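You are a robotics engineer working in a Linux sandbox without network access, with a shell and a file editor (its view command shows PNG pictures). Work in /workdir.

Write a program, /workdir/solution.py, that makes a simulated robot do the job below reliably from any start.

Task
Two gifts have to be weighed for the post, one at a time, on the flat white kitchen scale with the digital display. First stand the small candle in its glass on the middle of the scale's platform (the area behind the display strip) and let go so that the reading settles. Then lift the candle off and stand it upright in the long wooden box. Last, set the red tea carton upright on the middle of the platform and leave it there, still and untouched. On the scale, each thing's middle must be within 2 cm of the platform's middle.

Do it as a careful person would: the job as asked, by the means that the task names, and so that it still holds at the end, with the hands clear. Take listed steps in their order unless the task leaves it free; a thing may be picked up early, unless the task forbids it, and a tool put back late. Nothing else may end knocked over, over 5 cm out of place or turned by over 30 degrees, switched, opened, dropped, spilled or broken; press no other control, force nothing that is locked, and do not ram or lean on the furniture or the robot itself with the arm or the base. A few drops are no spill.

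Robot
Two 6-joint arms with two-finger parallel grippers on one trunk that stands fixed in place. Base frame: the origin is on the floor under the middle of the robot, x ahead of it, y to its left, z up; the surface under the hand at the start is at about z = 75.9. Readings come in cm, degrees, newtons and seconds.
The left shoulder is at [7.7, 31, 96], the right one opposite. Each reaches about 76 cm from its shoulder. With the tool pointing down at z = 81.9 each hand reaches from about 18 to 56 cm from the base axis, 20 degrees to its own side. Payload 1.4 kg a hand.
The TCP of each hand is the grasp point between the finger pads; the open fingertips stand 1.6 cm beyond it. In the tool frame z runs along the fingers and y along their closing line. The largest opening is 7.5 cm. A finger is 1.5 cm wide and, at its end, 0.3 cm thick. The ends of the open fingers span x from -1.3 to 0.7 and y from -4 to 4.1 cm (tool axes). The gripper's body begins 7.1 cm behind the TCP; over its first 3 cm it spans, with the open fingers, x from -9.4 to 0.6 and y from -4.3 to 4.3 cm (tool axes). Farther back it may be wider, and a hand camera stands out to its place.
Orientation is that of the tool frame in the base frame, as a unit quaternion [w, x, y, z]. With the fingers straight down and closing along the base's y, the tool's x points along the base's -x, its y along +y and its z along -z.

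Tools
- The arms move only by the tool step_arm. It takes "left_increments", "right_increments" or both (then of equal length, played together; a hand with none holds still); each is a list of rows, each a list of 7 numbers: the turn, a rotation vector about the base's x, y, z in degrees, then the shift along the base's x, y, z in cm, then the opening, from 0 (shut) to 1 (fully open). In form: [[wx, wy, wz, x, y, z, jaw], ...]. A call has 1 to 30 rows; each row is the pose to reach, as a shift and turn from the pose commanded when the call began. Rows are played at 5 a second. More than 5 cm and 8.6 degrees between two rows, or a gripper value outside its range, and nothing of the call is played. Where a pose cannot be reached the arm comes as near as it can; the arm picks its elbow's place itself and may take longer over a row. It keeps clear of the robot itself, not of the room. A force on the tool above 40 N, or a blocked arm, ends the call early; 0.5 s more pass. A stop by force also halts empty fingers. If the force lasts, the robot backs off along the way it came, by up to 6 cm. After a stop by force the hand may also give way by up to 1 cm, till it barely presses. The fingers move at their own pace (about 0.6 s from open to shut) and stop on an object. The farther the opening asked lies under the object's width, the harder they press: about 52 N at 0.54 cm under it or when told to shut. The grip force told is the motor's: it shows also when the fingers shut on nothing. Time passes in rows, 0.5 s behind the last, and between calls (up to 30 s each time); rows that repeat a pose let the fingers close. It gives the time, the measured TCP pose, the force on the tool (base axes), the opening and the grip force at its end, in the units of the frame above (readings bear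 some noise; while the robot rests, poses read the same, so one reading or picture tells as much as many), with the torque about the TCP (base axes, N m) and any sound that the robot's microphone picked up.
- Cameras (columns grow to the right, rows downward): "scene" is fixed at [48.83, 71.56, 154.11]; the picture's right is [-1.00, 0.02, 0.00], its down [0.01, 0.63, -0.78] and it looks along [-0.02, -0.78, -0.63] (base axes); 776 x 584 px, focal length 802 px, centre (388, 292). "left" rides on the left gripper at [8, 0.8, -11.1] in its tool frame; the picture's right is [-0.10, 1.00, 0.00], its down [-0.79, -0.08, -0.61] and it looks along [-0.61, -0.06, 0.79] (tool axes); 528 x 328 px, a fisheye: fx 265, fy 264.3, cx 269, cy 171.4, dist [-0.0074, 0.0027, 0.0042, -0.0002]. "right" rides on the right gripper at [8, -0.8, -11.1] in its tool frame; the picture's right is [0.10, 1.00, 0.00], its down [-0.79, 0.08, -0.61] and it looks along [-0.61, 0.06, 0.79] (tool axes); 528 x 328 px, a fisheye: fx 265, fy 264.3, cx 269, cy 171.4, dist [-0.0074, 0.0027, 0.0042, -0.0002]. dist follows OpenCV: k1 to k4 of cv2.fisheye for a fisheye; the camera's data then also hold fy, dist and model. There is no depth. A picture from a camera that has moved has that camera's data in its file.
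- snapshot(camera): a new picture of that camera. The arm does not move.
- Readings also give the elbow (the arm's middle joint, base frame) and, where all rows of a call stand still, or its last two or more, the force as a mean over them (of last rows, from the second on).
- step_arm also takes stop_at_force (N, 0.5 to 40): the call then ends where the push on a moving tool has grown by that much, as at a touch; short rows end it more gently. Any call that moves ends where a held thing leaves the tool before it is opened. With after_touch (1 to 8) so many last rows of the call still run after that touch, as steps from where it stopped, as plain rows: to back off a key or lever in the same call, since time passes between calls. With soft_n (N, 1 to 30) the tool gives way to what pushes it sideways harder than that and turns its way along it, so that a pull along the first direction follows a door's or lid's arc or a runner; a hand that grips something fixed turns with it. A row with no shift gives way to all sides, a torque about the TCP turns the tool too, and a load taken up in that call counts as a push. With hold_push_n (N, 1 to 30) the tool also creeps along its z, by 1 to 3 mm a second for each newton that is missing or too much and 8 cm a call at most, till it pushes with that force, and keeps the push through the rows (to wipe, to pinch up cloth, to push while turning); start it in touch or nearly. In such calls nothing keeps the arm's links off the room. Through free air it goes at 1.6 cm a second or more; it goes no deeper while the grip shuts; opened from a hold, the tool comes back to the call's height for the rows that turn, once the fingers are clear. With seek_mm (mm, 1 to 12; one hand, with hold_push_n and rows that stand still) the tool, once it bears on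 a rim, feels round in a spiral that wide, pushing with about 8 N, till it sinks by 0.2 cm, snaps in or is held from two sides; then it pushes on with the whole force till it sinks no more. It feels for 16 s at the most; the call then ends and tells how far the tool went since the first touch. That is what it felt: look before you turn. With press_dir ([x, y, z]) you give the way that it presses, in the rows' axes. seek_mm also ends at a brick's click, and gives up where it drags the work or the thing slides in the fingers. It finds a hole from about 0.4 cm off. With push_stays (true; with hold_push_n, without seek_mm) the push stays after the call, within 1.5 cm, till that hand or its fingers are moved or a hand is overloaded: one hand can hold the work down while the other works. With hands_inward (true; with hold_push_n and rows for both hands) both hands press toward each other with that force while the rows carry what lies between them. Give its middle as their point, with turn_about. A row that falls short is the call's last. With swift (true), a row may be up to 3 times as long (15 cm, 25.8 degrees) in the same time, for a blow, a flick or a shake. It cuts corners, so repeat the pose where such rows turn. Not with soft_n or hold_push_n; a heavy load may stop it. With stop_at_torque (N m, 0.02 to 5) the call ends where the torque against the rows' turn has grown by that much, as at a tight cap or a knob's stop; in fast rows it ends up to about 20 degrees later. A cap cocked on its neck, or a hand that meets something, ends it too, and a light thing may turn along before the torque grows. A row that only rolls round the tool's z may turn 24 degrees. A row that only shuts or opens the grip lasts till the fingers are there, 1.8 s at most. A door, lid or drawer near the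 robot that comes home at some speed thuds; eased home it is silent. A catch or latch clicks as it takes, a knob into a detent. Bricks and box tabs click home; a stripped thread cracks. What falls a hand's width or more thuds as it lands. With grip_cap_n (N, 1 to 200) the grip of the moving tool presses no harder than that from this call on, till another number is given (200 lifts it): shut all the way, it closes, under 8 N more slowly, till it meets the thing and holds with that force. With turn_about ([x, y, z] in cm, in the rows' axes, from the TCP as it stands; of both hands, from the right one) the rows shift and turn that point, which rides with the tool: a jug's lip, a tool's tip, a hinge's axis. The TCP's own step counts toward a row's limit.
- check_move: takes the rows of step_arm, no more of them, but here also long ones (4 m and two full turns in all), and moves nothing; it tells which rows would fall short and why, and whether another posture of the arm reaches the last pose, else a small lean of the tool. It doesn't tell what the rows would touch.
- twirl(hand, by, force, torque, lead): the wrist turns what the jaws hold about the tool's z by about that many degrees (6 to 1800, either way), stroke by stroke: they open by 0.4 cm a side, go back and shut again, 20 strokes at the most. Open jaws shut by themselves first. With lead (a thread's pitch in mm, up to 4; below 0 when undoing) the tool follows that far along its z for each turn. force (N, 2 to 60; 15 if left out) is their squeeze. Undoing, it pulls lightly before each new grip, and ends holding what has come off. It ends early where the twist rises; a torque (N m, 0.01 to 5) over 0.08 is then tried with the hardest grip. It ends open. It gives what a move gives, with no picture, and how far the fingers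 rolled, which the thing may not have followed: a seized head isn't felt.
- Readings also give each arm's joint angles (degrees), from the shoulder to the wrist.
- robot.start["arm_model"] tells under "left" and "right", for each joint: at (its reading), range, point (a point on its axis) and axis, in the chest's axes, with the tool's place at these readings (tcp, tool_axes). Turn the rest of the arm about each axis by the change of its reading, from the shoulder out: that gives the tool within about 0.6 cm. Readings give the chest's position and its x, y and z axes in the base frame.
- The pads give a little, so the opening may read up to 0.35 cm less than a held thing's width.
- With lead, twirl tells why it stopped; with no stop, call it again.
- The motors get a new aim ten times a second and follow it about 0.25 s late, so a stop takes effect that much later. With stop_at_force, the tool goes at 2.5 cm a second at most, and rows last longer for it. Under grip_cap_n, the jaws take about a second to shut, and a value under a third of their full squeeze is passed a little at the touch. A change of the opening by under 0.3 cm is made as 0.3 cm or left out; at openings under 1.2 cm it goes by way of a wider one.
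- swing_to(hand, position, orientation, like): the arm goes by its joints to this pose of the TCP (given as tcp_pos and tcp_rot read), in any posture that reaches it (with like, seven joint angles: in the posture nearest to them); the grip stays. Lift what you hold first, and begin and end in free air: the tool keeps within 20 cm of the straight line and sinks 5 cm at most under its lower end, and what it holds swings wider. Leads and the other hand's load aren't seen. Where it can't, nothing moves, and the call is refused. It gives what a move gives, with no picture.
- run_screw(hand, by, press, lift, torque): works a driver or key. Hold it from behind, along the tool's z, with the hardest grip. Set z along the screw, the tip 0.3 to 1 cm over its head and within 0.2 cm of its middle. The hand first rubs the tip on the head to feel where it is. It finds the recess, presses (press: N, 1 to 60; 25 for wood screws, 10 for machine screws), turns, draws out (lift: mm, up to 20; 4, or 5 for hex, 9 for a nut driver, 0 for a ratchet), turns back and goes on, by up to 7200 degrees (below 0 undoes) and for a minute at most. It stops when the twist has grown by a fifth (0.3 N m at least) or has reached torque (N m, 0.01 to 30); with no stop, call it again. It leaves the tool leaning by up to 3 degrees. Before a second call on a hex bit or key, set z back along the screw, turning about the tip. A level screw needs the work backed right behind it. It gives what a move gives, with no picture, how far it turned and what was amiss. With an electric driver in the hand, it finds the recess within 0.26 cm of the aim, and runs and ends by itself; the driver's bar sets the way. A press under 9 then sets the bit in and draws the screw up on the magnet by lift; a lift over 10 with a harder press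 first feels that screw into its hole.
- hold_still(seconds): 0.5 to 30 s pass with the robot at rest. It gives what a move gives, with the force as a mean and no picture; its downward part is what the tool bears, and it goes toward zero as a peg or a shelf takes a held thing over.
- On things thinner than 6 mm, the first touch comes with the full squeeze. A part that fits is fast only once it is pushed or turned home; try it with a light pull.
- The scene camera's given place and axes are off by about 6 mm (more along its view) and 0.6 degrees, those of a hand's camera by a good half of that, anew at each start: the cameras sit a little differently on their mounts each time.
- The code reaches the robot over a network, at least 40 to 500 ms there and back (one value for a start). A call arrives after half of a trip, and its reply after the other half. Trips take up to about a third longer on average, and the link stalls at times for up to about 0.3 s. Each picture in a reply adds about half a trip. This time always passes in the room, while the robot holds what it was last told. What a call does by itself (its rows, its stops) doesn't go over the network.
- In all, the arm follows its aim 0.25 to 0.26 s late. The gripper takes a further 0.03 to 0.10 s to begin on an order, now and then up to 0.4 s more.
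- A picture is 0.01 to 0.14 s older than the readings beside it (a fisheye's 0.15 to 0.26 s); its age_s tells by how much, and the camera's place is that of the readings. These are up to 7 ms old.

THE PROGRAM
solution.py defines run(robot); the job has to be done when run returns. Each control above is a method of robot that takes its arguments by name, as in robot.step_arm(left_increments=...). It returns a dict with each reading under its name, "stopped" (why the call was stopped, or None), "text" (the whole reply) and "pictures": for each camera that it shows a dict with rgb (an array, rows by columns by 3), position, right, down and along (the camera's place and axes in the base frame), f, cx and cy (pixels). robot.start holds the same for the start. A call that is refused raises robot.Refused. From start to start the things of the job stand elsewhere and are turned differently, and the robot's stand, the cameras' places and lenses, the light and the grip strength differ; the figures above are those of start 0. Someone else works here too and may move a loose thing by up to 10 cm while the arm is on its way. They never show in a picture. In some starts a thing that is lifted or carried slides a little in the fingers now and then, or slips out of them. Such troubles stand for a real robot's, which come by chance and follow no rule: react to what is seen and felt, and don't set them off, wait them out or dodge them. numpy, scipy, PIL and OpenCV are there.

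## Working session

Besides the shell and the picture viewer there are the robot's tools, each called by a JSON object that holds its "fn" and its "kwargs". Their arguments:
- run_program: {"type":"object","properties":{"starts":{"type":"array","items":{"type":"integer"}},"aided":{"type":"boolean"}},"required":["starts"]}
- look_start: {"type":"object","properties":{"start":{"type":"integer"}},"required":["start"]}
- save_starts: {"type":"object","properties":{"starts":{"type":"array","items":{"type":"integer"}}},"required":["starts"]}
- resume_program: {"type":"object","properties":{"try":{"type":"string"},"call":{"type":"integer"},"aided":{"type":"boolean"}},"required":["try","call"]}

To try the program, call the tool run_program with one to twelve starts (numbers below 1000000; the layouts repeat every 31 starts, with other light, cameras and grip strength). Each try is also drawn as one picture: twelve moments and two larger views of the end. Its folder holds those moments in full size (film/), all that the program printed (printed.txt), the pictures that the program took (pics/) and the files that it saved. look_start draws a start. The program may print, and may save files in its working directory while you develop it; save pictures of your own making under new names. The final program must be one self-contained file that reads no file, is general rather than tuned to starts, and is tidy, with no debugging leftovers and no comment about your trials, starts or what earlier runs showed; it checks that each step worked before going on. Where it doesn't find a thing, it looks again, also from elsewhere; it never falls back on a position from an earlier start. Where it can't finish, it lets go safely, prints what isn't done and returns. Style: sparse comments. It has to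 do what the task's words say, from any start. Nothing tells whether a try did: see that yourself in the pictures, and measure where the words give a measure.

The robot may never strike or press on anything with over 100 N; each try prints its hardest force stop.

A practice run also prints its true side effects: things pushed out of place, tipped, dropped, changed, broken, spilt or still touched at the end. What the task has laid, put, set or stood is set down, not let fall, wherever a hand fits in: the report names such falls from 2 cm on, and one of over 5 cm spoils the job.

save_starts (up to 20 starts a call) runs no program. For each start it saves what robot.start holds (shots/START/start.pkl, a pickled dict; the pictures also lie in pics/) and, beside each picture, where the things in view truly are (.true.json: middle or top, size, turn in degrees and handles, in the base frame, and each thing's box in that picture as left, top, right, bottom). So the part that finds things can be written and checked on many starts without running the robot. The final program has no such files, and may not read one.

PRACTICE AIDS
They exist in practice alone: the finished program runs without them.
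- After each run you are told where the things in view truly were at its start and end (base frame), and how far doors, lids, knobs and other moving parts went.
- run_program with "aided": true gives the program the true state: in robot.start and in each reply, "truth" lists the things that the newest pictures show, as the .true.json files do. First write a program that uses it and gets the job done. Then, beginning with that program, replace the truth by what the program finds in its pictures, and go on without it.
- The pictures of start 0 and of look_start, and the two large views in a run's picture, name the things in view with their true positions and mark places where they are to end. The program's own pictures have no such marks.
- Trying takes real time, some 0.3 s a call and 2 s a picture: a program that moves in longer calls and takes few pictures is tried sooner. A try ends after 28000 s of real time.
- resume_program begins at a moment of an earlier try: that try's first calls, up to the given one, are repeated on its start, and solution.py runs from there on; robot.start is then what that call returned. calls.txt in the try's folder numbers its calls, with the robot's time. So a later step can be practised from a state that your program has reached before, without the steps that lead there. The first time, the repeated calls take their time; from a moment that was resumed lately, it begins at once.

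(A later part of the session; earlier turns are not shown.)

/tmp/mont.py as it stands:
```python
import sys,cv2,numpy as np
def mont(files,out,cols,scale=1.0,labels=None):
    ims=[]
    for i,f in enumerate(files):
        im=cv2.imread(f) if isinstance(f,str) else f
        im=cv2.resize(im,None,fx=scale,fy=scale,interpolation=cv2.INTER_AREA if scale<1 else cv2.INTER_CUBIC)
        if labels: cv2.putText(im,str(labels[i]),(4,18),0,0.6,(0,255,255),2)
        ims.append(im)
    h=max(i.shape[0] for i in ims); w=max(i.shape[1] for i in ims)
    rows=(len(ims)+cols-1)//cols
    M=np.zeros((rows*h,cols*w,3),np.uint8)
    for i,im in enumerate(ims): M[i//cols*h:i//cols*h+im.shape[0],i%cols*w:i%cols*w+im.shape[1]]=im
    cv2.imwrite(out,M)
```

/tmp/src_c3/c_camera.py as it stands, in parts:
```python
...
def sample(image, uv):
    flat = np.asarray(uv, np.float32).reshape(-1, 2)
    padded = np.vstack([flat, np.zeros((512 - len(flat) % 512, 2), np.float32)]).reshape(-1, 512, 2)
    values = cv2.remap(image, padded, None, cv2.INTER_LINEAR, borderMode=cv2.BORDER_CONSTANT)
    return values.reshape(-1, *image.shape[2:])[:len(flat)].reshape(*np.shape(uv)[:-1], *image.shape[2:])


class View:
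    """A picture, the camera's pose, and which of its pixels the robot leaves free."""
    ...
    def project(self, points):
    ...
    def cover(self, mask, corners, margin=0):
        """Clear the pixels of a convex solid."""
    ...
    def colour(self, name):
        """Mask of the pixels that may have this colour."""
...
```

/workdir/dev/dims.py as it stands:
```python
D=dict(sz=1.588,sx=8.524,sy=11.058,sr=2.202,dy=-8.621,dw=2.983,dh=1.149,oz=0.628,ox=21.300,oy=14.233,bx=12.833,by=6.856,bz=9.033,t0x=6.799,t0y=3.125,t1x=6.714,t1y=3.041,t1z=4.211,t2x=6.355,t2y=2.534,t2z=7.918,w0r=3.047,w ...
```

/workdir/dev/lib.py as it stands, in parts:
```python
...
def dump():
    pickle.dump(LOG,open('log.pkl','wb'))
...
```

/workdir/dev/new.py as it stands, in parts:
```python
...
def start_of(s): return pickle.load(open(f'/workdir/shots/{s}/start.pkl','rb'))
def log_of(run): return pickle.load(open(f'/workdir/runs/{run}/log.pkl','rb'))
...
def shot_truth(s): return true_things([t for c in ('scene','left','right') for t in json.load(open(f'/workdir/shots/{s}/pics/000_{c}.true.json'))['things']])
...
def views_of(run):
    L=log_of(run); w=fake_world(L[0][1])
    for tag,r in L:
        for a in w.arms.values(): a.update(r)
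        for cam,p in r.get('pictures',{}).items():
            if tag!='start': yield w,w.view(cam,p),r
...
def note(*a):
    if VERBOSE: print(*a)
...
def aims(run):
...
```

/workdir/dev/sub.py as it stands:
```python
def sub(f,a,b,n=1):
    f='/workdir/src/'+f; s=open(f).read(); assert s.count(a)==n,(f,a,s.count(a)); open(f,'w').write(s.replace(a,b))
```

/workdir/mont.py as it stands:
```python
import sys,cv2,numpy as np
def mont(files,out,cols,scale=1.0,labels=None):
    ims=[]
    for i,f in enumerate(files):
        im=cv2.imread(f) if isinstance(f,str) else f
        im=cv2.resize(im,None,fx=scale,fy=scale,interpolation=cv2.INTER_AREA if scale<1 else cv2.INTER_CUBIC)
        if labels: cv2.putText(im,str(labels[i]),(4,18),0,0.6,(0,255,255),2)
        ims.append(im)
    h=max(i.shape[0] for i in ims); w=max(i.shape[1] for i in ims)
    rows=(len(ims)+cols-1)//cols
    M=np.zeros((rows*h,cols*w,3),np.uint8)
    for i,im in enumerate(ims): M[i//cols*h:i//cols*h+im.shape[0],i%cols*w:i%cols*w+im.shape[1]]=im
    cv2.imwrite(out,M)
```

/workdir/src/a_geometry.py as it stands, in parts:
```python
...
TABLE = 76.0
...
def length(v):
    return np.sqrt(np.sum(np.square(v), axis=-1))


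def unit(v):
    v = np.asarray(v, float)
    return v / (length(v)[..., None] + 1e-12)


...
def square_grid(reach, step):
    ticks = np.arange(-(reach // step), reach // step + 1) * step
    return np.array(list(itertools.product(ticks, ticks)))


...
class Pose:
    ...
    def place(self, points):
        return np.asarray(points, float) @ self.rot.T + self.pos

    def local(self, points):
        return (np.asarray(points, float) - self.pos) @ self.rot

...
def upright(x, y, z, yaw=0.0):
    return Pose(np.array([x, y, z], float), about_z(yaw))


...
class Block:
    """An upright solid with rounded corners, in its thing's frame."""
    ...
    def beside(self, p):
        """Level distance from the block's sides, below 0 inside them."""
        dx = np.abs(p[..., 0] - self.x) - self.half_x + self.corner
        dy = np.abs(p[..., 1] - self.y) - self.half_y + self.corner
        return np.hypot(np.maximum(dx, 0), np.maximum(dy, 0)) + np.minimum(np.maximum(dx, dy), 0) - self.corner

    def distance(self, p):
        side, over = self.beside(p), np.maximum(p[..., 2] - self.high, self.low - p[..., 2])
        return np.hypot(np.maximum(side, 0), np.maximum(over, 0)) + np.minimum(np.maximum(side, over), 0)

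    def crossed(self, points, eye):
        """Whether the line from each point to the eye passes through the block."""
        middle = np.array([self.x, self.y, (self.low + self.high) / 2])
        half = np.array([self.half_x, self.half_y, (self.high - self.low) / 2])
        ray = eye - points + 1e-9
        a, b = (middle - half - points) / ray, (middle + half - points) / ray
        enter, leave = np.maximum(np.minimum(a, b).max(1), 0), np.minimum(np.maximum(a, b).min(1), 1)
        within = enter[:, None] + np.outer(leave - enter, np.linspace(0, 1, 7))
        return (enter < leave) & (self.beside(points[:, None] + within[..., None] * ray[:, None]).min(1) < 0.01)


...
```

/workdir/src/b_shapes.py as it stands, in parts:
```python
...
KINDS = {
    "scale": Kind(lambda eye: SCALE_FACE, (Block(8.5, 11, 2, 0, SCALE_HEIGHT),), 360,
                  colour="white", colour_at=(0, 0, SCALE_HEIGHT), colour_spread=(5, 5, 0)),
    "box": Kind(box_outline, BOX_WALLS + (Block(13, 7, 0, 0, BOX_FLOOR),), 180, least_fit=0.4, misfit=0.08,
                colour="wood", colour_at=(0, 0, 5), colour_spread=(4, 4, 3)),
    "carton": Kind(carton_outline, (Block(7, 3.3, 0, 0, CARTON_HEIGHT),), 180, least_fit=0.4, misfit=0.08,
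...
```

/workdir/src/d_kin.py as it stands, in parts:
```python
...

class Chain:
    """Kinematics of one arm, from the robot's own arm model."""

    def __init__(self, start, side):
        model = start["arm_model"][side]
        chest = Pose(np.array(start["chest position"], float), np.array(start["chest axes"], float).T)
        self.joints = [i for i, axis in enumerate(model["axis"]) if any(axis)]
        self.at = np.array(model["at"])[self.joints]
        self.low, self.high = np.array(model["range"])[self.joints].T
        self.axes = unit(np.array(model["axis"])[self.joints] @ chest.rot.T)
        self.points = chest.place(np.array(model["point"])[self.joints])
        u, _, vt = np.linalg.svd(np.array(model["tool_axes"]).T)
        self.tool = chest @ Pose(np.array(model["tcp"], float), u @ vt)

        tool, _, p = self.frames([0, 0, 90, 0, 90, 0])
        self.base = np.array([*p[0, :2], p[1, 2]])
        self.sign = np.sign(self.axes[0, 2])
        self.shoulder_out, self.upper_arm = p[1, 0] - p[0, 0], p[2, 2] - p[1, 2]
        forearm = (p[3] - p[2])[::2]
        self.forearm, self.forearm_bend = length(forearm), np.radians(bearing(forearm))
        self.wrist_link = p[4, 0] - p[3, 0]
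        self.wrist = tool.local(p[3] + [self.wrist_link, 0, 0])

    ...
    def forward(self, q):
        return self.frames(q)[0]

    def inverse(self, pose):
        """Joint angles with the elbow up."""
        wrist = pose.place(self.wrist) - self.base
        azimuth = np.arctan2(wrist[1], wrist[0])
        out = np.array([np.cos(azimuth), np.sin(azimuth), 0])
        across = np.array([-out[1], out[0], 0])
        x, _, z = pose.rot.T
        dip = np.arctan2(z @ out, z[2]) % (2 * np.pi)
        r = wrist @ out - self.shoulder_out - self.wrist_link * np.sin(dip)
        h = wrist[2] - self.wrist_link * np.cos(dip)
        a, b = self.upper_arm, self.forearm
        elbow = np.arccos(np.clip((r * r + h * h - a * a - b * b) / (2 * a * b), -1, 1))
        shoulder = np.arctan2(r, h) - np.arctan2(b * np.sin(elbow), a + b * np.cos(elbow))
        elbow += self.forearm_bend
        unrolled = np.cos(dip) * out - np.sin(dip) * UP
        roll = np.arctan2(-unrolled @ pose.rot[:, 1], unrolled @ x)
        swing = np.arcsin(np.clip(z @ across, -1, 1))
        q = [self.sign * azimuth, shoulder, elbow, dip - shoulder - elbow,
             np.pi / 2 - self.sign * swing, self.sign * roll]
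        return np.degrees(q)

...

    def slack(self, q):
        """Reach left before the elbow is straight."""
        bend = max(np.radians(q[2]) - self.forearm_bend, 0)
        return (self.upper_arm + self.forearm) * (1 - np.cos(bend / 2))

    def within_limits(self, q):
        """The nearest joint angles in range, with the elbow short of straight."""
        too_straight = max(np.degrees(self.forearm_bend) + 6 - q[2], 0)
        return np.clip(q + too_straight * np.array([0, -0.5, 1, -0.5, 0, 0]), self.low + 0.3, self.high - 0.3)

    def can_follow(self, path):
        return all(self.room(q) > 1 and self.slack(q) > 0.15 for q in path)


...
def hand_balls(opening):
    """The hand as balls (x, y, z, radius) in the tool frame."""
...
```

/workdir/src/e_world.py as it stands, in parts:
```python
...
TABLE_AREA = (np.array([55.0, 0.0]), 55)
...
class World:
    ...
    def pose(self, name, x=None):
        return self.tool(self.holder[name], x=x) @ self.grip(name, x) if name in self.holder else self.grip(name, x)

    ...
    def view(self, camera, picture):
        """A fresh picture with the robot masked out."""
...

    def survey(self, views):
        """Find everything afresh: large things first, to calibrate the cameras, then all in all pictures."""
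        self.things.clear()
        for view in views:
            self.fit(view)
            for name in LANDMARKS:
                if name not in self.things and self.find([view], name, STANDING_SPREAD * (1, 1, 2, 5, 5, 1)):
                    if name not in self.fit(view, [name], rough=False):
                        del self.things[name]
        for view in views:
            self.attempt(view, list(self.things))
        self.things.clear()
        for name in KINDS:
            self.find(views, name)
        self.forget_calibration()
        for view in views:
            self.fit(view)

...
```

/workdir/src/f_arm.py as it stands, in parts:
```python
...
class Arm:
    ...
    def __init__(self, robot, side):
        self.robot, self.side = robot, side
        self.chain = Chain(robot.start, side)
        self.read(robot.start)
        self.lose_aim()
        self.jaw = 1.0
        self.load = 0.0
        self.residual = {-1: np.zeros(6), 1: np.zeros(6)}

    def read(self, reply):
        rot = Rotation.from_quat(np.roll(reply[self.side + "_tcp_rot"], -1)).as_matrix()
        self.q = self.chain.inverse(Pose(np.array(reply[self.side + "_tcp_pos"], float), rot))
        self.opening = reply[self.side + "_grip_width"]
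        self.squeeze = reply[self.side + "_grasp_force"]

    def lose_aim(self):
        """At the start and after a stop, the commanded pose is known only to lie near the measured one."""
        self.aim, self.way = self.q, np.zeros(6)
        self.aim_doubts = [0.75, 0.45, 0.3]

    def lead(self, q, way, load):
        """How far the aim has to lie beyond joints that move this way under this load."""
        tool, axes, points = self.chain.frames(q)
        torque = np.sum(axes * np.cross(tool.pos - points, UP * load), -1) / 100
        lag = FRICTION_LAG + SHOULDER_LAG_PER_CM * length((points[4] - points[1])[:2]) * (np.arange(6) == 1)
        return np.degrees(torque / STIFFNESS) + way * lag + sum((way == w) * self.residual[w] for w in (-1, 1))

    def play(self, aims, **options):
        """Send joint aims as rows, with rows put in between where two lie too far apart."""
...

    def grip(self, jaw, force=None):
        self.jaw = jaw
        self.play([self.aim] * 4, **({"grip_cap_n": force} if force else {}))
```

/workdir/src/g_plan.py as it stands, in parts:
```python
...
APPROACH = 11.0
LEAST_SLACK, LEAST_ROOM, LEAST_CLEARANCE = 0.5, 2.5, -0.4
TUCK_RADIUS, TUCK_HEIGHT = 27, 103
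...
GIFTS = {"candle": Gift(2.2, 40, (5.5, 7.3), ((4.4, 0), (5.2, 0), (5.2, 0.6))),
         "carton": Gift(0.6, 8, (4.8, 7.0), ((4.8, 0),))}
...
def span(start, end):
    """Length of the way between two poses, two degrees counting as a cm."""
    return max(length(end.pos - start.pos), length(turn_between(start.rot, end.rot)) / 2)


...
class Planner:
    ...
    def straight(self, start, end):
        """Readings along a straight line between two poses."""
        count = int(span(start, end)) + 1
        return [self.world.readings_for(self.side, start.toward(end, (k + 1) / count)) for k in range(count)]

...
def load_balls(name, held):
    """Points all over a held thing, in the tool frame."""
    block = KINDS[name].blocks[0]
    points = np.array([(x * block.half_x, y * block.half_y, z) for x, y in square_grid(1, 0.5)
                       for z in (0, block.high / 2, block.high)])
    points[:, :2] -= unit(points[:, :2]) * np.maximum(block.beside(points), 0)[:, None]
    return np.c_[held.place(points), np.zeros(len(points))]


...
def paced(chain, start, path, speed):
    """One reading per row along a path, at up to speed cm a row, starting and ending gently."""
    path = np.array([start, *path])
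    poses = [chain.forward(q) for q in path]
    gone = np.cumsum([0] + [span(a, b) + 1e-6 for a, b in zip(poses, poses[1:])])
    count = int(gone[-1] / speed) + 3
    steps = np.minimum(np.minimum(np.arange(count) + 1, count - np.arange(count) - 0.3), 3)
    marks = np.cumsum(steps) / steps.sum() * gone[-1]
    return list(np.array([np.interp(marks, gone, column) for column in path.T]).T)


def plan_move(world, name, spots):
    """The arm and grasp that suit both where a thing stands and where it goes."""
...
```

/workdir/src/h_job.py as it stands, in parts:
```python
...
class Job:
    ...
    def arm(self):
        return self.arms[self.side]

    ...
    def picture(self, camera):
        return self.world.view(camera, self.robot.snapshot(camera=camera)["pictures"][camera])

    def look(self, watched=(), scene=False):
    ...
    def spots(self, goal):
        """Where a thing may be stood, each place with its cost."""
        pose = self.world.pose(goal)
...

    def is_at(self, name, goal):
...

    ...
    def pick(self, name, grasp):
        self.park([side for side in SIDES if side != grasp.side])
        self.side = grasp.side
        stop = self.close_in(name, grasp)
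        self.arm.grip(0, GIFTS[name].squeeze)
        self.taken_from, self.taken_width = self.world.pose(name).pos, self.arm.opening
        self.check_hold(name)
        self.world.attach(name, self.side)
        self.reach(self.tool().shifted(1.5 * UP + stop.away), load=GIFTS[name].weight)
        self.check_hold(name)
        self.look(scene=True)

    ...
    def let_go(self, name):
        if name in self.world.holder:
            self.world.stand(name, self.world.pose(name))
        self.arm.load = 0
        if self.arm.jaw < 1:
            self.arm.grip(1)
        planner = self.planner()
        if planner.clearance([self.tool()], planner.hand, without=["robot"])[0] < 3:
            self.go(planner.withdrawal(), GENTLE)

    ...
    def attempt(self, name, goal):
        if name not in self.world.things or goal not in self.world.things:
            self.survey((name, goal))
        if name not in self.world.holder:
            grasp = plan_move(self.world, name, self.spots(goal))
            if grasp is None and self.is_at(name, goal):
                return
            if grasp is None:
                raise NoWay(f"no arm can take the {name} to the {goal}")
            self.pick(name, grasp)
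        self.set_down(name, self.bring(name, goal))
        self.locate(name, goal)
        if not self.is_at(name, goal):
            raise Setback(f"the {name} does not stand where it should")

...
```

```bash
cd /workdir; python3 - <<'E'
exec(open('/workdir/dev/new.py').read())
for run in ('011_start28','011_start59'):
  L=log_of(run); last=None; t=0
  for i,(k,r) in enumerate(L):
    t=r.get('time_s',t)
    for x in r.get('truth',[]):
        if x['name']=='peg box':
            c=(x.get('centre') or x.get('top'))[:2]+[x['yaw']]
            if c!=last: print(run,i,t,c,[L[j][1].get('left_tcp_pos') for j in range(i,max(i-3,-1),-1) if 'left_tcp_pos' in L[j][1]][:1])
            last=c
E
```

```text
011_start28 0 0.0 [20.4, 10.4, 156.0] [[24.24, 31.03, 87.48]]
011_start28 1 4.2 [20.4, 10.3, 156.0] [[21.58, 52.17, 102.96]]
011_start28 2 8.3 [20.3, 10.3, 155.0] [[21.58, 52.18, 102.98]]
011_start28 4 12.5 [20.3, 10.2, 155.0] [[29.0, 15.83, 103.03]]
011_start28 9 22.8 [20.3, 10.1, 155.0] [[21.65, 52.21, 102.98]]
011_start28 11 24.9 [20.2, 10.1, 155.0] [[21.65, 52.22, 102.99]]
011_start28 14 64.9 [20.1, 9.8, 154.0] [[60.62, 6.69, 87.82]]
011_start28 23 77.5 [20.1, 9.7, 154.0] [[70.21, 11.88, 81.41]]
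011_start28 29 91.3 [20.0, 9.7, 154.0] [[57.56, 3.25, 91.96]]
011_start28 32 98.4 [20.0, 9.6, 154.0] [[60.11, 10.66, 88.26]]
011_start28 45 117.4 [20.0, 9.5, 154.0] [[51.74, -2.05, 84.67]]
011_start28 51 125.8 [20.0, 9.5, 153.0] [[51.92, -2.22, 82.17]]
011_start28 55 135.6 [20.0, 9.4, 153.0] [[46.64, 4.07, 89.68]]
011_start28 56 165.3 [20.0, 9.3, 153.0] [[21.6, 51.95, 103.41]]
011_start28 57 170.5 [19.9, 9.3, 153.0] [[21.6, 51.97, 103.44]]
011_start28 58 170.5 [20.0, 9.3, 153.0] [[21.6, 51.97, 103.44]]
011_start28 58 170.5 [19.9, 9.3, 153.0] [[21.6, 51.97, 103.44]]
011_start28 59 170.5 [20.0, 9.3, 153.0] [[21.6, 51.97, 103.44]]
011_start28 59 170.5 [19.9, 9.3, 153.0] [[21.6, 51.97, 103.44]]
011_start28 60 174.4 [20.0, 9.3, 153.0] [[21.6, 51.99, 103.46]]
011_start28 60 174.4 [19.9, 9.3, 153.0] [[21.6, 51.99, 103.46]]
011_start28 61 174.4 [20.0, 9.3, 153.0] [[21.6, 51.99, 103.46]]
011_start28 61 174.4 [19.9, 9.3, 153.0] [[21.6, 51.99, 103.46]]
011_start28 62 176.9 [20.0, 9.3, 153.0] [[21.58, 52.0, 103.47]]
011_start28 62 176.9 [19.9, 9.3, 153.0] [[21.58, 52.0, 103.47]]
011_start28 63 177.9 [20.0, 9.2, 153.0] [[21.58, 52.01, 103.47]]
011_start28 63 177.9 [19.9, 9.2, 153.0] [[21.58, 52.01, 103.47]]
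011_start28 64 177.9 [20.0, 9.2, 153.0] [[21.58, 52.01, 103.47]]
011_start28 64 177.9 [19.9, 9.2, 153.0] [[21.58, 52.01, 103.47]]
011_start28 65 180.5 [20.0, 9.2, 153.0] [[21.58, 52.01, 103.49]]
011_start28 65 180.5 [19.9, 9.2, 153.0] [[21.58, 52.01, 103.49]]
011_start28 71 192.1 [19.9, 9.2, 152.0] [[21.59, 52.05, 103.55]]
011_start28 77 204.4 [19.9, 9.1, 152.0] [[21.59, 52.07, 103.59]]
011_start28 96 233.0 [19.9, 9.0, 152.0] [[21.58, 52.09, 103.64]]
011_start28 99 237.1 [20.0, 9.0, 152.0] [[21.58, 52.09, 103.65]]
011_start28 99 237.1 [19.9, 9.0, 152.0] [[21.58, 52.09, 103.65]]
011_start28 100 240.4 [20.0, 9.0, 152.0] [[21.58, 52.09, 103.65]]
011_start28 100 240.4 [19.9, 9.0, 152.0] [[21.58, 52.09, 103.65]]
011_start28 101 240.4 [20.0, 9.0, 152.0] [[21.58, 52.09, 103.65]]
011_start28 101 240.4 [19.9, 9.0, 152.0] [[21.58, 52.09, 103.65]]
011_start28 102 240.4 [20.0, 9.0, 152.0] [[21.58, 52.09, 103.65]]
011_start28 102 240.4 [19.9, 9.0, 152.0] [[21.58, 52.09, 103.65]]
011_start28 103 247.0 [20.0, 9.0, 152.0] [[21.57, 52.12, 103.66]]
011_start28 103 247.0 [19.9, 9.0, 152.0] [[21.57, 52.12, 103.66]]
011_start28 104 252.3 [20.0, 9.0, 152.0] [[21.57, 52.12, 103.67]]
011_start59 0 0.0 [20.4, 10.4, 156.0] [[24.25, 31.03, 87.49]]
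011_start59 1 4.2 [20.4, 10.3, 156.0] [[21.56, 52.35, 102.95]]
011_start59 4 12.9 [20.3, 10.2, 155.0] [[28.89, 15.73, 103.02]]
011_start59 9 23.8 [20.3, 10.1, 155.0] [[21.49, 52.07, 102.91]]
011_start59 10 23.8 [20.2, 10.1, 155.0] [[21.49, 52.07, 102.91]]
011_start59 14 66.2 [20.1, 9.8, 154.0] [[60.02, 7.35, 88.42]]
011_start59 19 75.5 [20.1, 9.7, 154.0] [[55.21, 7.96, 89.75]]
011_start59 34 103.6 [20.0, 9.6, 154.0] [[64.44, 10.31, 90.44]]
011_start59 50 130.4 [20.0, 9.5, 153.0] [[51.95, -2.19, 85.97]]
011_start59 51 130.4 [20.0, 9.4, 153.0] [[51.95, -2.19, 85.97]]
011_start59 60 176.5 [19.9, 9.3, 153.0] [[47.44, 0.93, 91.49]]
011_start59 63 180.8 [19.9, 9.2, 153.0] [[49.59, -0.45, 87.07]]
011_start59 69 188.8 [19.9, 9.2, 152.0] [[52.08, -2.14, 82.02]]
011_start59 78 207.9 [19.9, 9.1, 152.0] [[23.95, 7.94, 81.96]]
011_start59 90 235.4 [19.9, 9.0, 152.0] [[21.61, 52.23, 103.21]]
011_start59 91 236.4 [20.0, 9.0, 152.0] [[21.61, 52.23, 103.21]]
011_start59 99 250.1 [19.9, 9.0, 152.0] [[21.6, 52.26, 103.26]]
011_start59 100 250.1 [20.0, 9.0, 152.0] [[21.6, 52.26, 103.26]]
011_start59 100 250.1 [19.9, 9.0, 152.0] [[21.6, 52.26, 103.26]]
011_start59 101 250.1 [20.0, 9.0, 152.0] [[21.6, 52.26, 103.26]]
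011_start59 101 250.1 [19.9, 9.0, 152.0] [[21.6, 52.26, 103.26]]
011_start59 102 253.9 [20.0, 9.0, 151.0] [[21.62, 52.27, 103.27]]
011_start59 102 253.9 [19.9, 9.0, 151.0] [[21.62, 52.27, 103.27]]
011_start59 103 255.0 [20.0, 9.0, 151.0] [[21.62, 52.27, 103.27]]
011_start59 109 268.6 [20.0, 8.9, 151.0] [[21.61, 52.29, 103.31]]
```

View /workdir/runs/011_start28/film.png

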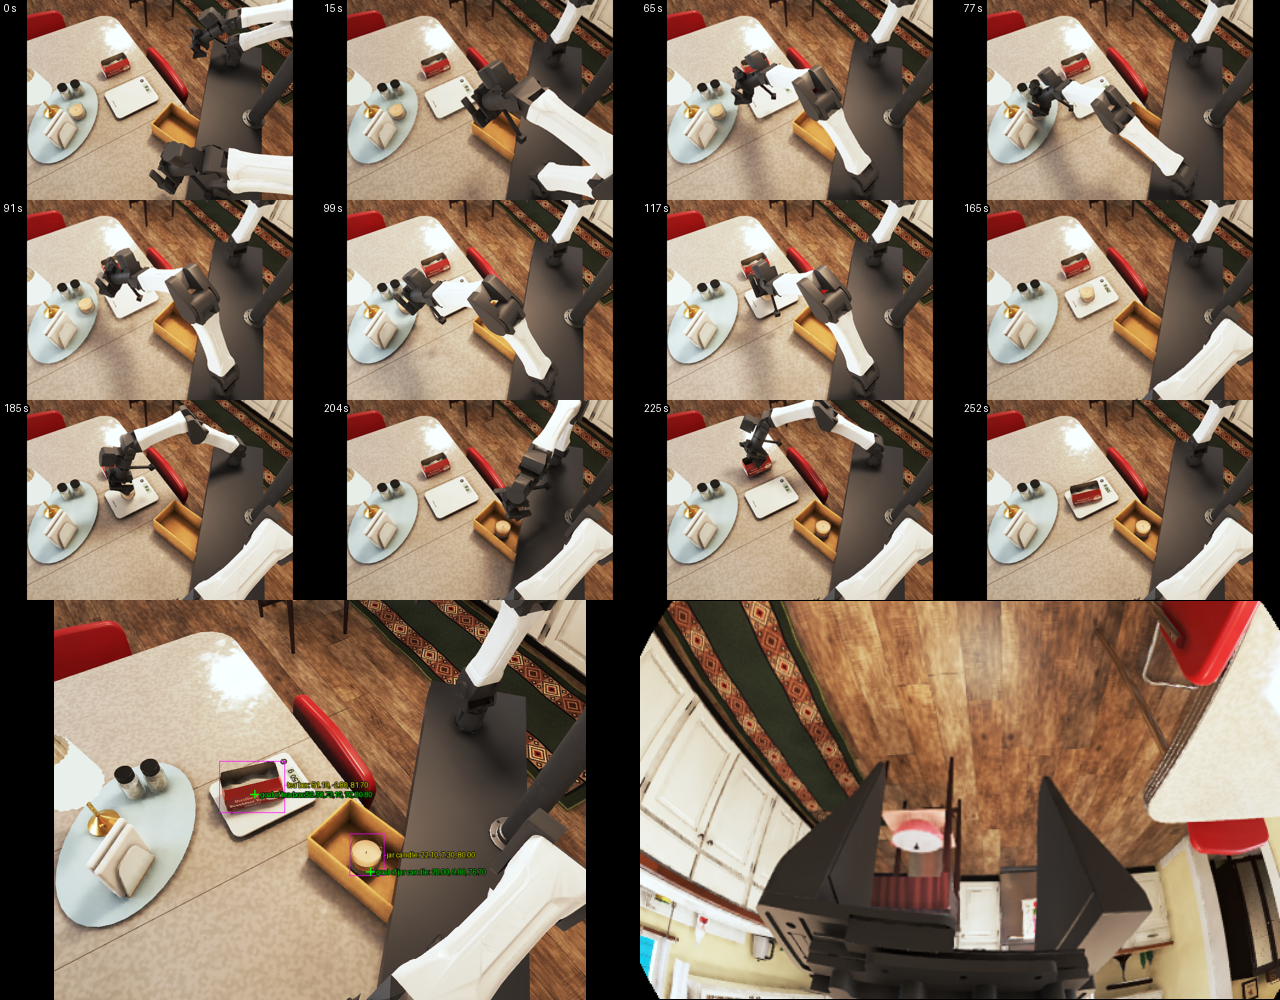

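```bash
cd /workdir; python3 - <<'E'
exec(open('/workdir/dev/new.py').read())
A=[0,2,3,4,6,7,8,11,13,15,19,20,22,23,26,28,30]; B=[1,5,9,10,12,14,16,17,18,21,24,25,27,29]
# frame: candle of the start, table axes
xs,ys,zs=np.arange(-70,70,1.),np.arange(-70,70,1.),np.arange(77,100,1.)
G=np.stack(np.meshgrid(xs,ys,zs,indexing='ij'),-1).reshape(-1,3)
red=np.zeros(len(G)); seen=np.zeros(len(G))
for s in A+B:
    T=shot_truth(s); c=T['candle']; F=upright(c[0],c[1],0,c[2]+180)
    st=start_of(s); v=View('scene',st['pictures']['scene'])
    if s in (0,1,5,3,22): print(s,F.local(v.pose.pos),F.local([0,0,0]),F.local([*T['box'][:2],0]),F.local([*T['carton'][:2],0]))
    uv=v.project(F.place(G)); l,a,b=cv2.split(v.lab); r=((a>18)&(np.arctan2(b,a)<1.0)).astype(np.float32); r=cv2.dilate(cv2.morphologyEx(r,cv2.MORPH_CLOSE,np.ones((9,9))),np.ones((5,5)))
    dark=((np.hypot(a,b)<9)&(l<45)).astype(np.float32)
    ok=(sample(v.free,uv)>0)&((sample(dark,uv)<.5)|(sample(r,uv)>.5))
    seen+=ok; red+=ok&(sample(r,uv)>.5)
keep=(seen>10)&(red>0.8*seen)
K=G[keep]
from scipy import ndimage
lab,n=ndimage.label(keep.reshape(len(xs),len(ys),len(zs)))
for k in range(1,n+1):
    P=G[lab.ravel()==k]
    if len(P)>20:
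        print(k,len(P),P.min(0),P.max(0))
        for z in np.unique(P[:,2]): Q=P[P[:,2]==z]; print('    ',z,len(Q),Q.min(0)[:2],Q.max(0)[:2])
E
```

```text
0 [ 27.92  62.53 154.11] [-57.2   46.46   0.  ] [-32.46  34.15   0.  ] [-26.16 -16.55   0.  ]
3 [  7.25  65.54 160.45] [-57.2   41.51   0.  ] [-33.3   30.05   0.  ] [-26.23 -16.48   0.  ]
22 [ 11.54  77.8  147.79] [-57.2   46.46   0.  ] [-32.31  26.09   0.  ] [-26.16 -16.55   0.  ]
1 [ 51.27   1.95 144.05] [-62.23 -38.47   0.  ] [-34.93  29.84   0.  ] [-26.23 -16.48   0.  ]
5 [ 56.15   5.78 148.46] [-62.23 -38.47   0.  ] [-31.32  35.28   0.  ] [-26.23 -16.48   0.  ]
1 1072 [-53. -22.  77.] [-44.  14.  85.]
     77.0 219 [-53. -22.] [-46.  14.]
     78.0 192 [-52. -21.] [-46.  14.]
     79.0 178 [-51. -20.] [-46.  13.]
     80.0 154 [-50. -19.] [-44.  13.]
     81.0 137 [-50. -18.] [-44.  12.]
     82.0 110 [-48. -16.] [-44.  11.]
     83.0 61 [-48. -15.] [-44.  11.]
     84.0 19 [-45. -13.] [-44.   3.]
     85.0 2 [-44. -10.] [-44.  -9.]
7 440 [-34. -21.  77.] [-19. -12.  85.]
     77.0 65 [-34. -21.] [-21. -14.]
     78.0 69 [-34. -20.] [-21. -13.]
     79.0 71 [-33. -20.] [-21. -13.]
     80.0 63 [-33. -20.] [-20. -12.]
     81.0 59 [-33. -19.] [-20. -12.]
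     82.0 45 [-32. -18.] [-20. -12.]
     83.0 37 [-31. -17.] [-20. -12.]
     84.0 23 [-30. -15.] [-19. -12.]
     85.0 8 [-26. -13.] [-20. -12.]
8 2313 [-12. -70.  77.] [ 11. -50.  92.]
     77.0 112 [-12. -70.] [ 10. -65.]
     78.0 150 [-12. -70.] [ 10. -63.]
     79.0 168 [-12. -70.] [ 10. -62.]
     80.0 185 [-11. -70.] [ 11. -61.]
     81.0 204 [-10. -70.] [ 11. -59.]
     82.0 220 [-12. -70.] [ 11. -58.]
     83.0 224 [-12. -70.] [ 11. -57.]
     84.0 224 [-12. -70.] [ 11. -55.]
     85.0 211 [-11. -70.] [ 11. -54.]
     86.0 175 [ -8. -70.] [ 11. -54.]
     87.0 146 [ -7. -67.] [ 10. -53.]
     88.0 112 [ -4. -65.] [ 10. -53.]
     89.0 81 [ -2. -63.] [ 10. -52.]
     90.0 54 [  1. -61.] [ 10. -51.]
     91.0 34 [  2. -60.] [  9. -50.]
     92.0 13 [  3. -57.] [  9. -50.]
15 23 [ -4. -43.  95.] [  0. -36.  98.]
     95.0 4 [ -4. -42.] [ -2. -40.]
     96.0 9 [ -4. -43.] [ -2. -39.]
     97.0 7 [ -3. -40.] [ -1. -37.]
     98.0 3 [ -1. -37.] [  0. -36.]
```

```bash
cd /workdir; python3 - <<'E' 2>/dev/null
exec(open('/workdir/dev/new.py').read())
chair=Block(2.5,17,2,70,83,x=-47.5,y=-3.5); H=hand_balls(7.5)
res=[]
for run in sorted(os.listdir('runs')):
    if run[:3] not in('009','010','011'): continue
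    s=int(run.split('start')[1])%31; c=shot_truth(s)['candle']; F=upright(c[0],c[1],0,c[2]+180); best=(99,0)
    for i,side,ch,P,m,r,later,L in aims(run):
        for p in P:
            d=(chair.distance(F.local(p.place(H[:,:3])))-H[:,3]).min()
            if d<best[0]: best=(round(float(d),1),i,side,p.pos.round(0).tolist())
    res.append((best,run))
for b in sorted(res)[:14]: print(b)
E
```

```text
((1.5, 85, 'left', [43.0, -3.0, 81.0]), '009_start16')
((1.6, 136, 'right', [64.0, -23.0, 79.0]), '009_start19')
((1.6, 214, 'right', [63.0, -23.0, 81.0]), '010_start22')
((1.9, 41, 'left', [53.0, 6.0, 86.0]), '009_start17')
((1.9, 42, 'left', [52.0, 6.0, 86.0]), '011_start17')
((1.9, 44, 'left', [52.0, 6.0, 86.0]), '010_start17')
((2.7, 67, 'right', [66.0, -23.0, 82.0]), '009_start15')
((2.7, 70, 'right', [65.0, -24.0, 83.0]), '010_start30')
((2.7, 71, 'right', [66.0, -23.0, 81.0]), '011_start15')
((2.8, 69, 'right', [66.0, -23.0, 82.0]), '011_start11')
((2.8, 71, 'right', [65.0, -16.0, 82.0]), '010_start26')
((2.9, 69, 'right', [66.0, -23.0, 82.0]), '009_start20')
((2.9, 72, 'right', [65.0, -16.0, 82.0]), '011_start26')
((3.0, 68, 'right', [66.0, -23.0, 83.0]), '010_start23')
```

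```bash
cd /workdir; cp -r src /tmp/src_c4; cat dev/sub.py; python3 - <<'E'
exec(open('/workdir/dev/sub.py').read())
sub('d_kin.py','''class Chain:
    """Kinematics of one arm, from the robot's own arm model."""
''','''LEAST_BEND = 17.5  # a straighter elbow lets the hand sag and sway


class Chain:
    """Kinematics of one arm, from the robot's own arm model."""
''')
sub('d_kin.py','''    def slack(self, q):
        """Reach left before the elbow is straight."""
        bend = max(np.radians(q[2]) - self.forearm_bend, 0)
        return (self.upper_arm + self.forearm) * (1 - np.cos(bend / 2))
''','''    def bend(self, q):
        return max(q[2] - np.degrees(self.forearm_kink), 0)

    def slack(self, q):
        """Reach left before the elbow is straight."""
        return (self.upper_arm + self.forearm) * (1 - np.cos(np.radians(self.bend(q) / 2)))
''')
sub('d_kin.py','too_straight = max(np.degrees(self.forearm_bend) + 6 - q[2], 0)','too_straight = max(np.degrees(self.forearm_kink) + LEAST_BEND - q[2], 0)')
sub('d_kin.py','self.forearm, self.forearm_bend = ','self.forearm, self.forearm_kink = ')
sub('d_kin.py','elbow += self.forearm_bend','elbow += self.forearm_kink')
sub('d_kin.py','self.slack(q) > 0.15 for q in path','self.slack(q) > 0.3 for q in path')
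sub('g_plan.py','LEAST_SLACK, LEAST_ROOM, LEAST_CLEARANCE = 0.5, 2.5, -0.4','LEAST_SLACK, LEAST_ROOM, LEAST_CLEARANCE = 0.65, 2.5, -0.4')
sub('g_plan.py','''    """One reading per row along a path, at up to speed cm a row, starting and ending gently."""
    path = np.array([start, *path])
    poses = [chain.forward(q) for q in path]
    gone = np.cumsum([0] + [span(a, b) + 1e-6 for a, b in zip(poses, poses[1:])])
    count = int(gone[-1] / speed) + 3
''','''    """One reading per row along a path, at up to speed cm a row; gently at both ends and near full stretch."""
    path = np.array([start, *path])
    rows = [max(span(chain.forward(a), chain.forward(b)) / speed, abs(b[2] - a[2]) / max(chain.bend(b) / 6, 3), 1e-6)
            for a, b in zip(path, path[1:])]
    gone = np.cumsum([0, *rows])
    count = int(gone[-1]) + 3
''')
sub('f_arm.py','''    def grip(self, jaw, force=None):
        self.jaw = jaw
        self.play([self.aim] * 4, **({"grip_cap_n": force} if force else {}))
''','''    def shut(self, force):
        self.jaw = 0.0
        self.play([self.aim] * 4, grip_cap_n=force)

    def open(self):
        """Stop pressing, then open the fingers."""
        self.load = 0.0
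        if self.jaw < 1:
            self.play([self.q + self.lead(self.q, self.way, 0) / 2] * 2)
            self.jaw = 1.0
            self.play([self.aim] * 4)

    def picture(self):
        """A picture of the hand's camera, taken once the arm has stopped swaying."""
        for _ in range(4):
            picture = self.robot.snapshot(camera=self.side)["pictures"][self.side]
            if length(self.chain.forward(self.q).place(self.camera_at) - picture["position"]) < 0.2:
                break
            note("SWAY") #DEV
            self.read(self.robot.hold_still(seconds=1))
        return picture
''')
sub('f_arm.py','''        self.lose_aim()
        self.jaw = 1.0
''','''        self.camera_at = self.chain.forward(self.q).local(robot.start["pictures"][side]["position"])
        self.lose_aim()
        self.jaw = 1.0
''')
sub('h_job.py','''        return self.world.view(camera, self.robot.snapshot(camera=camera)["pictures"][camera])
''','''        if camera in self.arms:
            return self.world.view(camera, self.arms[camera].picture())
        return self.world.view(camera, self.robot.snapshot(camera=camera)["pictures"][camera])
''')
sub('h_job.py','self.arm.grip(0, GIFTS[name].squeeze)','self.arm.shut(GIFTS[name].squeeze)')
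sub('h_job.py','''        self.arm.load = 0
        if self.arm.jaw < 1:
            self.arm.grip(1)
''','''        self.arm.open()
''')
sub('h_job.py','''            grasp = plan_move(self.world, name, self.spots(goal))
            if grasp is None and self.is_at(name, goal):
                return
''','''            if self.is_at(name, goal):
                return
            grasp = plan_move(self.world, name, self.spots(goal))
''')
E
python3 - <<'E'
exec(open('/workdir/dev/new.py').read())
print([ (s,sorted(start_of(s)['pictures'])) for s in range(0,40,8)], all(len(start_of(s)['pictures'])==3 for s in range(40)))
E
```

```text
def sub(f,a,b,n=1):
    f='/workdir/src/'+f; s=open(f).read(); assert s.count(a)==n,(f,a,s.count(a)); open(f,'w').write(s.replace(a,b))
[(0, ['left', 'right', 'scene']), (8, ['left', 'right', 'scene']), (16, ['left', 'right', 'scene']), (24, ['left', 'right', 'scene']), (32, ['left', 'right', 'scene'])] True
```

```bash
cd /workdir; cat dev/replay.py; cat > /tmp/sv.py <<'E'
# calibrated survey views of a logged try
exec(open('/workdir/dev/new.py').read())
def note(*a): pass
def surveyed(run):
    f=f'/tmp/sv_{run}.pkl'
    if os.path.exists(f):
        w,views=pickle.load(open(f,'rb')); return w,views
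    views=[]
    for w,v,r in views_of(run):
        views.append(v)
        if len(views)==5: break
    w.survey(views)
    for v in views: v.cache={}
    pickle.dump((w,views),open(f,'wb')); return w,views
if __name__=='__main__' and len(sys.argv)>1 and sys.argv[0].endswith('sv.py'):
    for run in sys.argv[1:]: w,v=surveyed(run); print(run,len(w.things),flush=True)
E
R=$(ls runs | grep -E "^(010|011)" | grep -v 010_start28); (python3 /tmp/sv.py $(echo "$R" | head -12) > /tmp/sv1.txt 2>&1 &  python3 /tmp/sv.py $(echo "$R" | tail -n +13) > /tmp/sv2.txt 2>&1; wait); cat /tmp/sv1.txt /tmp/sv2.txt | tr '\n' ';'
```

```text
"""replay.py RUN : runs the try's own solution.py on its logged replies"""
import os; os.environ["OMP_NUM_THREADS"]=os.environ["OPENBLAS_NUM_THREADS"]="1"
import sys,pickle,numpy as np
run=sys.argv[1]; L=pickle.load(open(f'/workdir/runs/{run}/log.pkl','rb')); os.makedirs('/tmp/rp',exist_ok=True); os.chdir('/tmp/rp')
G={}; exec(compile(open(f'/workdir/runs/{run}/solution.py').read(),'sol','exec'),G)
class Fake:
    start=L[0][1]; Refused=KeyError; i=0
    def __getattr__(s,k):
        def call(**kw):
            Fake.i+=1; assert L[Fake.i][0]==k,(Fake.i,k); return L[Fake.i][1]
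        return call
if __name__=='__main__':
    job=G['Job'](G['Spy'](Fake()))
    try: job.do()
    except Exception:
        tb=sys.exc_info()[2]
        while tb.tb_next and tb.tb_frame.f_code.co_name!='rough_fit': tb=tb.tb_next
        v=tb.tb_frame.f_locals; print(Fake.i,sys.exc_info()[1],np.isfinite(v['slopes']).all(),np.isfinite(v['root']).all(),np.abs(v['slopes']).max(),np.abs(v['root']).max())
        pickle.dump(v['slopes'].reshape(-1,len(v['x']))@v['root'],open('/tmp/svd.pkl','wb'))
010_start17 9;010_start19 9;010_start22 9;010_start23 9;010_start24 9;010_start25 9;010_start26 9;010_start27 9;010_start29 9;010_start30 9;010_start7 9;011_start1 9;011_start11 9;011_start15 9;011_start17 9;011_start19 9;011_start22 9;011_start26 9;011_start28 9;011_start3 9;011_start5 9;011_start59 9;011_start7 9;
```

```bash
cd /workdir; python3 - <<'E'
exec(open('/workdir/dev/sub.py').read())
sub('e_world.py','''    def survey(self, views):
''','''    def find_chairs(self, views):
        """Blocks round the chairs' red backs: round the space that looks red in every picture of it."""
        ticks = np.arange(-54, 55, 1.5)
        spots = TABLE_AREA[0] + np.stack(np.meshgrid(ticks, ticks), -1)
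        masks = [cv2.morphologyEx(view.colour("red"), cv2.MORPH_CLOSE, np.ones((15, 15))) for view in views]
        tops = np.zeros(spots.shape[:2])
        for z in TABLE + np.arange(2, 16):
            points = np.dstack([spots, tops * 0 + z])
            shown = np.array([sample(view.free, view.project(points)) > 0 for view in views])
            red = np.array([sample(mask, view.project(points)) > 0.5 for view, mask in zip(views, masks)])
            tops[np.all(red | ~shown, 0) & (shown.sum(0) >= 3)] = z
        if "carton" in self.things:
            tops[length(spots - self.pose("carton").pos[:2]) < 11] = 0
        count, labels = cv2.connectedComponents((tops > 0).astype(np.uint8))
        self.chairs = []
        for part in (labels == k for k in range(1, count)):
            if part.sum() >= 10:
                middle, size, yaw = cv2.minAreaRect(spots[part].astype(np.float32))
                self.chairs.append((upright(*middle, 0, yaw), Block(*np.divide(size, 2) + 1, 1, 0, tops[part].max() + 1)))

    def survey(self, views):
''')
E
cat > /tmp/ch.py <<'E'
exec(open('/tmp/sv.py').read())
np.set_printoptions(precision=0)
for f in sorted(glob.glob('/tmp/sv_0*.pkl')):
    run=f[8:-4]; w,views=surveyed(run); t=time.time(); w.find_chairs(views)
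    c=shot_truth(int(run.split('start')[1])%31)['candle']; F=upright(c[0],c[1],0,c[2]+180)
    print(run,'%.2f'%(time.time()-t),[(F.local(p.pos)[:2].round().tolist(),round(b.half_x),round(b.half_y),float(b.high)) for p,b in w.chairs])
E
python3 /tmp/ch.py
```

```text
010_start17 0.12 [([-16.0, -53.0], 12, 6, 92.0), ([48.0, 1.0], 6, 4, 86.0), ([-49.0, -3.0], 18, 3, 84.0), ([-16.0, 61.0], 12, 7, 88.0)]
010_start19 0.10 [([-11.0, -54.0], 9, 6, 88.0), ([-50.0, -4.0], 4, 17, 84.0), ([41.0, 15.0], 19, 8, 89.0)]
010_start22 0.10 [([-7.0, -54.0], 5, 10, 88.0), ([-49.0, -15.0], 3, 6, 81.0), ([-49.0, 3.0], 3, 13, 83.0), ([41.0, 15.0], 20, 8, 90.0)]
010_start23 0.11 [([-10.0, -56.0], 8, 5, 87.0), ([-50.0, -2.0], 3, 19, 83.0), ([50.0, 9.0], 6, 8, 85.0)]
010_start24 0.10 [([39.0, -5.0], 7, 16, 88.0), ([-49.0, -3.0], 19, 4, 83.0)]
010_start25 0.11 [([44.0, -1.0], 6, 8, 86.0), ([-50.0, -3.0], 19, 3, 83.0)]
010_start26 0.10 [([-15.0, -56.0], 12, 8, 88.0), ([-51.0, -2.0], 5, 19, 90.0), ([-38.0, -10.0], 3, 5, 89.0), ([39.0, 11.0], 17, 6, 89.0)]
010_start27 0.11 [([38.0, -5.0], 7, 17, 87.0), ([-49.0, -3.0], 19, 4, 82.0), ([-18.0, 62.0], 11, 7, 87.0)]
010_start29 0.11 [([39.0, -5.0], 6, 15, 88.0), ([-49.0, -3.0], 17, 3, 82.0), ([-15.0, 62.0], 11, 6, 87.0), ([-85.0, 9.0], 5, 2, 90.0)]
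010_start30 0.10 [([-17.0, -53.0], 12, 11, 89.0), ([-50.0, -3.0], 3, 19, 82.0), ([41.0, 14.0], 18, 7, 89.0)]
010_start7 0.10 [([-7.0, -59.0], 6, 11, 88.0), ([-49.0, -3.0], 3, 19, 84.0), ([43.0, 10.0], 18, 6, 89.0)]
011_start1 0.10 [([38.0, -4.0], 7, 16, 87.0), ([-49.0, -3.0], 19, 4, 82.0), ([-19.0, 64.0], 9, 7, 87.0)]
011_start11 0.10 [([-9.0, -54.0], 8, 5, 88.0), ([-50.0, -3.0], 4, 17, 89.0), ([40.0, 16.0], 20, 8, 90.0)]
011_start15 0.11 [([-8.0, -56.0], 7, 3, 87.0), ([-50.0, -3.0], 3, 19, 83.0), ([-38.0, -4.0], 4, 2, 92.0), ([44.0, 13.0], 16, 7, 88.0)]
011_start17 0.11 [([-17.0, -53.0], 13, 6, 92.0), ([48.0, 1.0], 6, 4, 86.0), ([-49.0, -3.0], 18, 3, 84.0), ([-16.0, 61.0], 12, 7, 88.0)]
011_start19 0.11 [([-11.0, -54.0], 9, 6, 88.0), ([-50.0, -4.0], 4, 17, 83.0), ([41.0, 15.0], 20, 8, 89.0)]
011_start22 0.10 [([-7.0, -54.0], 5, 10, 88.0), ([-49.0, -15.0], 2, 6, 81.0), ([-49.0, 2.0], 3, 14, 83.0), ([40.0, 15.0], 20, 8, 90.0)]
011_start26 0.10 [([-15.0, -56.0], 12, 8, 89.0), ([-51.0, -2.0], 5, 19, 90.0), ([-38.0, -11.0], 2, 5, 89.0), ([40.0, 11.0], 17, 6, 89.0)]
011_start28 0.10 [([-10.0, -58.0], 10, 6, 88.0), ([-48.0, -3.0], 3, 19, 84.0), ([45.0, 10.0], 16, 5, 89.0)]
011_start3 0.12 [([-11.0, -58.0], 11, 7, 88.0), ([-49.0, -3.0], 4, 18, 83.0), ([41.0, 12.0], 20, 6, 90.0)]
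011_start5 0.10 [([39.0, -4.0], 7, 15, 87.0), ([-49.0, -3.0], 19, 3, 81.0), ([-16.0, 62.0], 10, 6, 87.0)]
011_start59 0.10 [([-17.0, -56.0], 13, 13, 89.0), ([-31.0, -40.0], 6, 4, 92.0), ([-49.0, -3.0], 4, 17, 87.0), ([43.0, 10.0], 18, 6, 89.0)]
011_start7 0.10 [([-11.0, -58.0], 10, 7, 88.0), ([-49.0, -3.0], 3, 19, 83.0), ([43.0, 10.0], 18, 6, 89.0)]
```

```bash
cd /workdir; python3 - <<'E'
exec(open('/workdir/dev/sub.py').read())
sub('e_world.py','''        tops = np.zeros(spots.shape[:2])
''','''        if "carton" in self.things:
            for view, mask in zip(views, masks):
                view.cover(mask, self.pose("carton").place(KINDS["carton"].blocks[0].surface()), margin=8)
        tops = np.zeros(spots.shape[:2])
''')
sub('e_world.py','''        if "carton" in self.things:
            tops[length(spots - self.pose("carton").pos[:2]) < 11] = 0
''','')
sub('e_world.py','''                middle, size, yaw = cv2.minAreaRect(spots[part].astype(np.float32))
                self.chairs.append((upright(*middle, 0, yaw), Block(*np.divide(size, 2) + 1, 1, 0, tops[part].max() + 1)))
''','''                middle, size, yaw = cv2.minAreaRect(spots[part].astype(np.float32))
                block = Block(*np.divide(size, 2), min(size) / 2, 0, np.percentile(tops[part], 80) + 1)
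                self.chairs.append((upright(*middle, 0, yaw), block))
''')
sub('a_geometry.py','''    def crossed(self, points, eye):
''','''    def surface(self):
        """Points all over the block."""
        points = np.array([(self.x + x * self.half_x, self.y + y * self.half_y, z) for x, y in square_grid(1, 0.5)
                           for z in np.linspace(self.low, self.high, 3)])
        points[:, :2] -= unit(points[:, :2]) * np.maximum(self.beside(points), 0)[:, None]
        return points

    def crossed(self, points, eye):
''')
sub('g_plan.py','''    block = KINDS[name].blocks[0]
    points = np.array([(x * block.half_x, y * block.half_y, z) for x, y in square_grid(1, 0.5)
                       for z in (0, block.high / 2, block.high)])
    points[:, :2] -= unit(points[:, :2]) * np.maximum(block.beside(points), 0)[:, None]
''','''    points = KINDS[name].blocks[0].surface()
''')
E
python3 /tmp/ch.py | cut -c1-150
```

```text
010_start17 0.12 [([-16.0, -53.0], 11, 4, 91.0), ([48.0, 1.0], 4, 3, 85.0), ([-49.0, -3.0], 17, 2, 82.0), ([-16.0, 61.0], 10, 6, 86.0)]
010_start19 0.11 [([-11.0, -54.0], 8, 5, 87.0), ([-50.0, -4.0], 3, 16, 82.0), ([41.0, 15.0], 18, 7, 87.0)]
010_start22 0.10 [([-7.0, -54.0], 4, 9, 87.0), ([-49.0, -15.0], 2, 5, 80.8), ([-49.0, 3.0], 2, 12, 82.0), ([41.0, 15.0], 19, 7, 88.0)]
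010_start23 0.11 [([-10.0, -56.0], 8, 4, 86.0), ([-50.0, -2.0], 2, 18, 82.0), ([50.0, 9.0], 4, 7, 84.0)]
010_start24 0.10 [([39.0, -5.0], 6, 15, 86.0), ([-49.0, -3.0], 18, 3, 81.0)]
010_start25 0.11 [([44.0, -1.0], 5, 8, 85.0), ([-50.0, -3.0], 18, 2, 81.0)]
010_start26 0.10 [([-15.0, -56.0], 10, 7, 87.0), ([-51.0, -2.0], 4, 18, 81.0), ([39.0, 11.0], 16, 5, 87.0)]
010_start27 0.11 [([38.0, -5.0], 6, 16, 86.0), ([-49.0, -3.0], 18, 3, 81.0), ([-18.0, 62.0], 10, 6, 86.0)]
010_start29 0.10 [([39.0, -5.0], 5, 14, 86.0), ([-49.0, -3.0], 16, 2, 81.0), ([-15.0, 62.0], 10, 4, 85.0), ([-85.0, 9.0], 4, 2, 88.0)]
010_start30 0.10 [([-17.0, -53.0], 10, 10, 87.0), ([-50.0, -3.0], 2, 18, 81.0), ([41.0, 14.0], 17, 6, 87.0)]
010_start7 0.10 [([-7.0, -59.0], 5, 10, 87.0), ([-49.0, -3.0], 2, 18, 82.0), ([43.0, 10.0], 17, 5, 87.0)]
011_start1 0.09 [([38.0, -4.0], 6, 15, 86.0), ([-49.0, -3.0], 18, 3, 81.0), ([-19.0, 64.0], 8, 6, 86.0)]
011_start11 0.08 [([-9.0, -54.0], 7, 4, 87.0), ([-50.0, -3.0], 3, 16, 82.0), ([40.0, 16.0], 19, 7, 87.0)]
011_start15 0.06 [([-8.0, -56.0], 6, 2, 87.0), ([-50.0, -3.0], 2, 18, 82.0), ([44.0, 13.0], 15, 6, 87.0)]
011_start17 0.07 [([-17.0, -53.0], 12, 4, 91.0), ([48.0, 1.0], 4, 3, 85.0), ([-49.0, -3.0], 17, 2, 82.0), ([-16.0, 61.0], 10, 6, 86.0)]
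011_start19 0.09 [([-11.0, -54.0], 8, 5, 87.0), ([-50.0, -4.0], 3, 16, 82.0), ([41.0, 15.0], 19, 7, 87.0)]
011_start22 0.09 [([-7.0, -54.0], 4, 9, 87.0), ([-49.0, -15.0], 1, 5, 80.4), ([-49.0, 2.0], 2, 13, 82.0), ([40.0, 15.0], 19, 7, 87.0)]
011_start26 0.10 [([-15.0, -56.0], 10, 7, 87.0), ([-51.0, -2.0], 4, 18, 81.0), ([40.0, 11.0], 16, 5, 87.0)]
011_start28 0.09 [([-10.0, -58.0], 9, 5, 86.0), ([-48.0, -3.0], 2, 18, 82.0), ([45.0, 10.0], 15, 4, 87.0)]
011_start3 0.10 [([-11.0, -58.0], 10, 6, 87.0), ([-49.0, -3.0], 3, 17, 82.0), ([41.0, 12.0], 19, 5, 87.0)]
011_start5 0.09 [([39.0, -4.0], 6, 14, 86.0), ([-49.0, -3.0], 18, 2, 81.0), ([-16.0, 62.0], 9, 5, 86.0)]
011_start59 0.09 [([-17.0, -56.0], 12, 12, 87.0), ([-31.0, -40.0], 4, 3, 92.0), ([-49.0, -3.0], 3, 16, 81.0), ([43.0, 10.0], 17, 5, 87.0)]
011_start7 0.09 [([-11.0, -58.0], 9, 6, 87.0), ([-49.0, -3.0], 2, 18, 82.0), ([43.0, 10.0], 17, 5, 87.0)]
```

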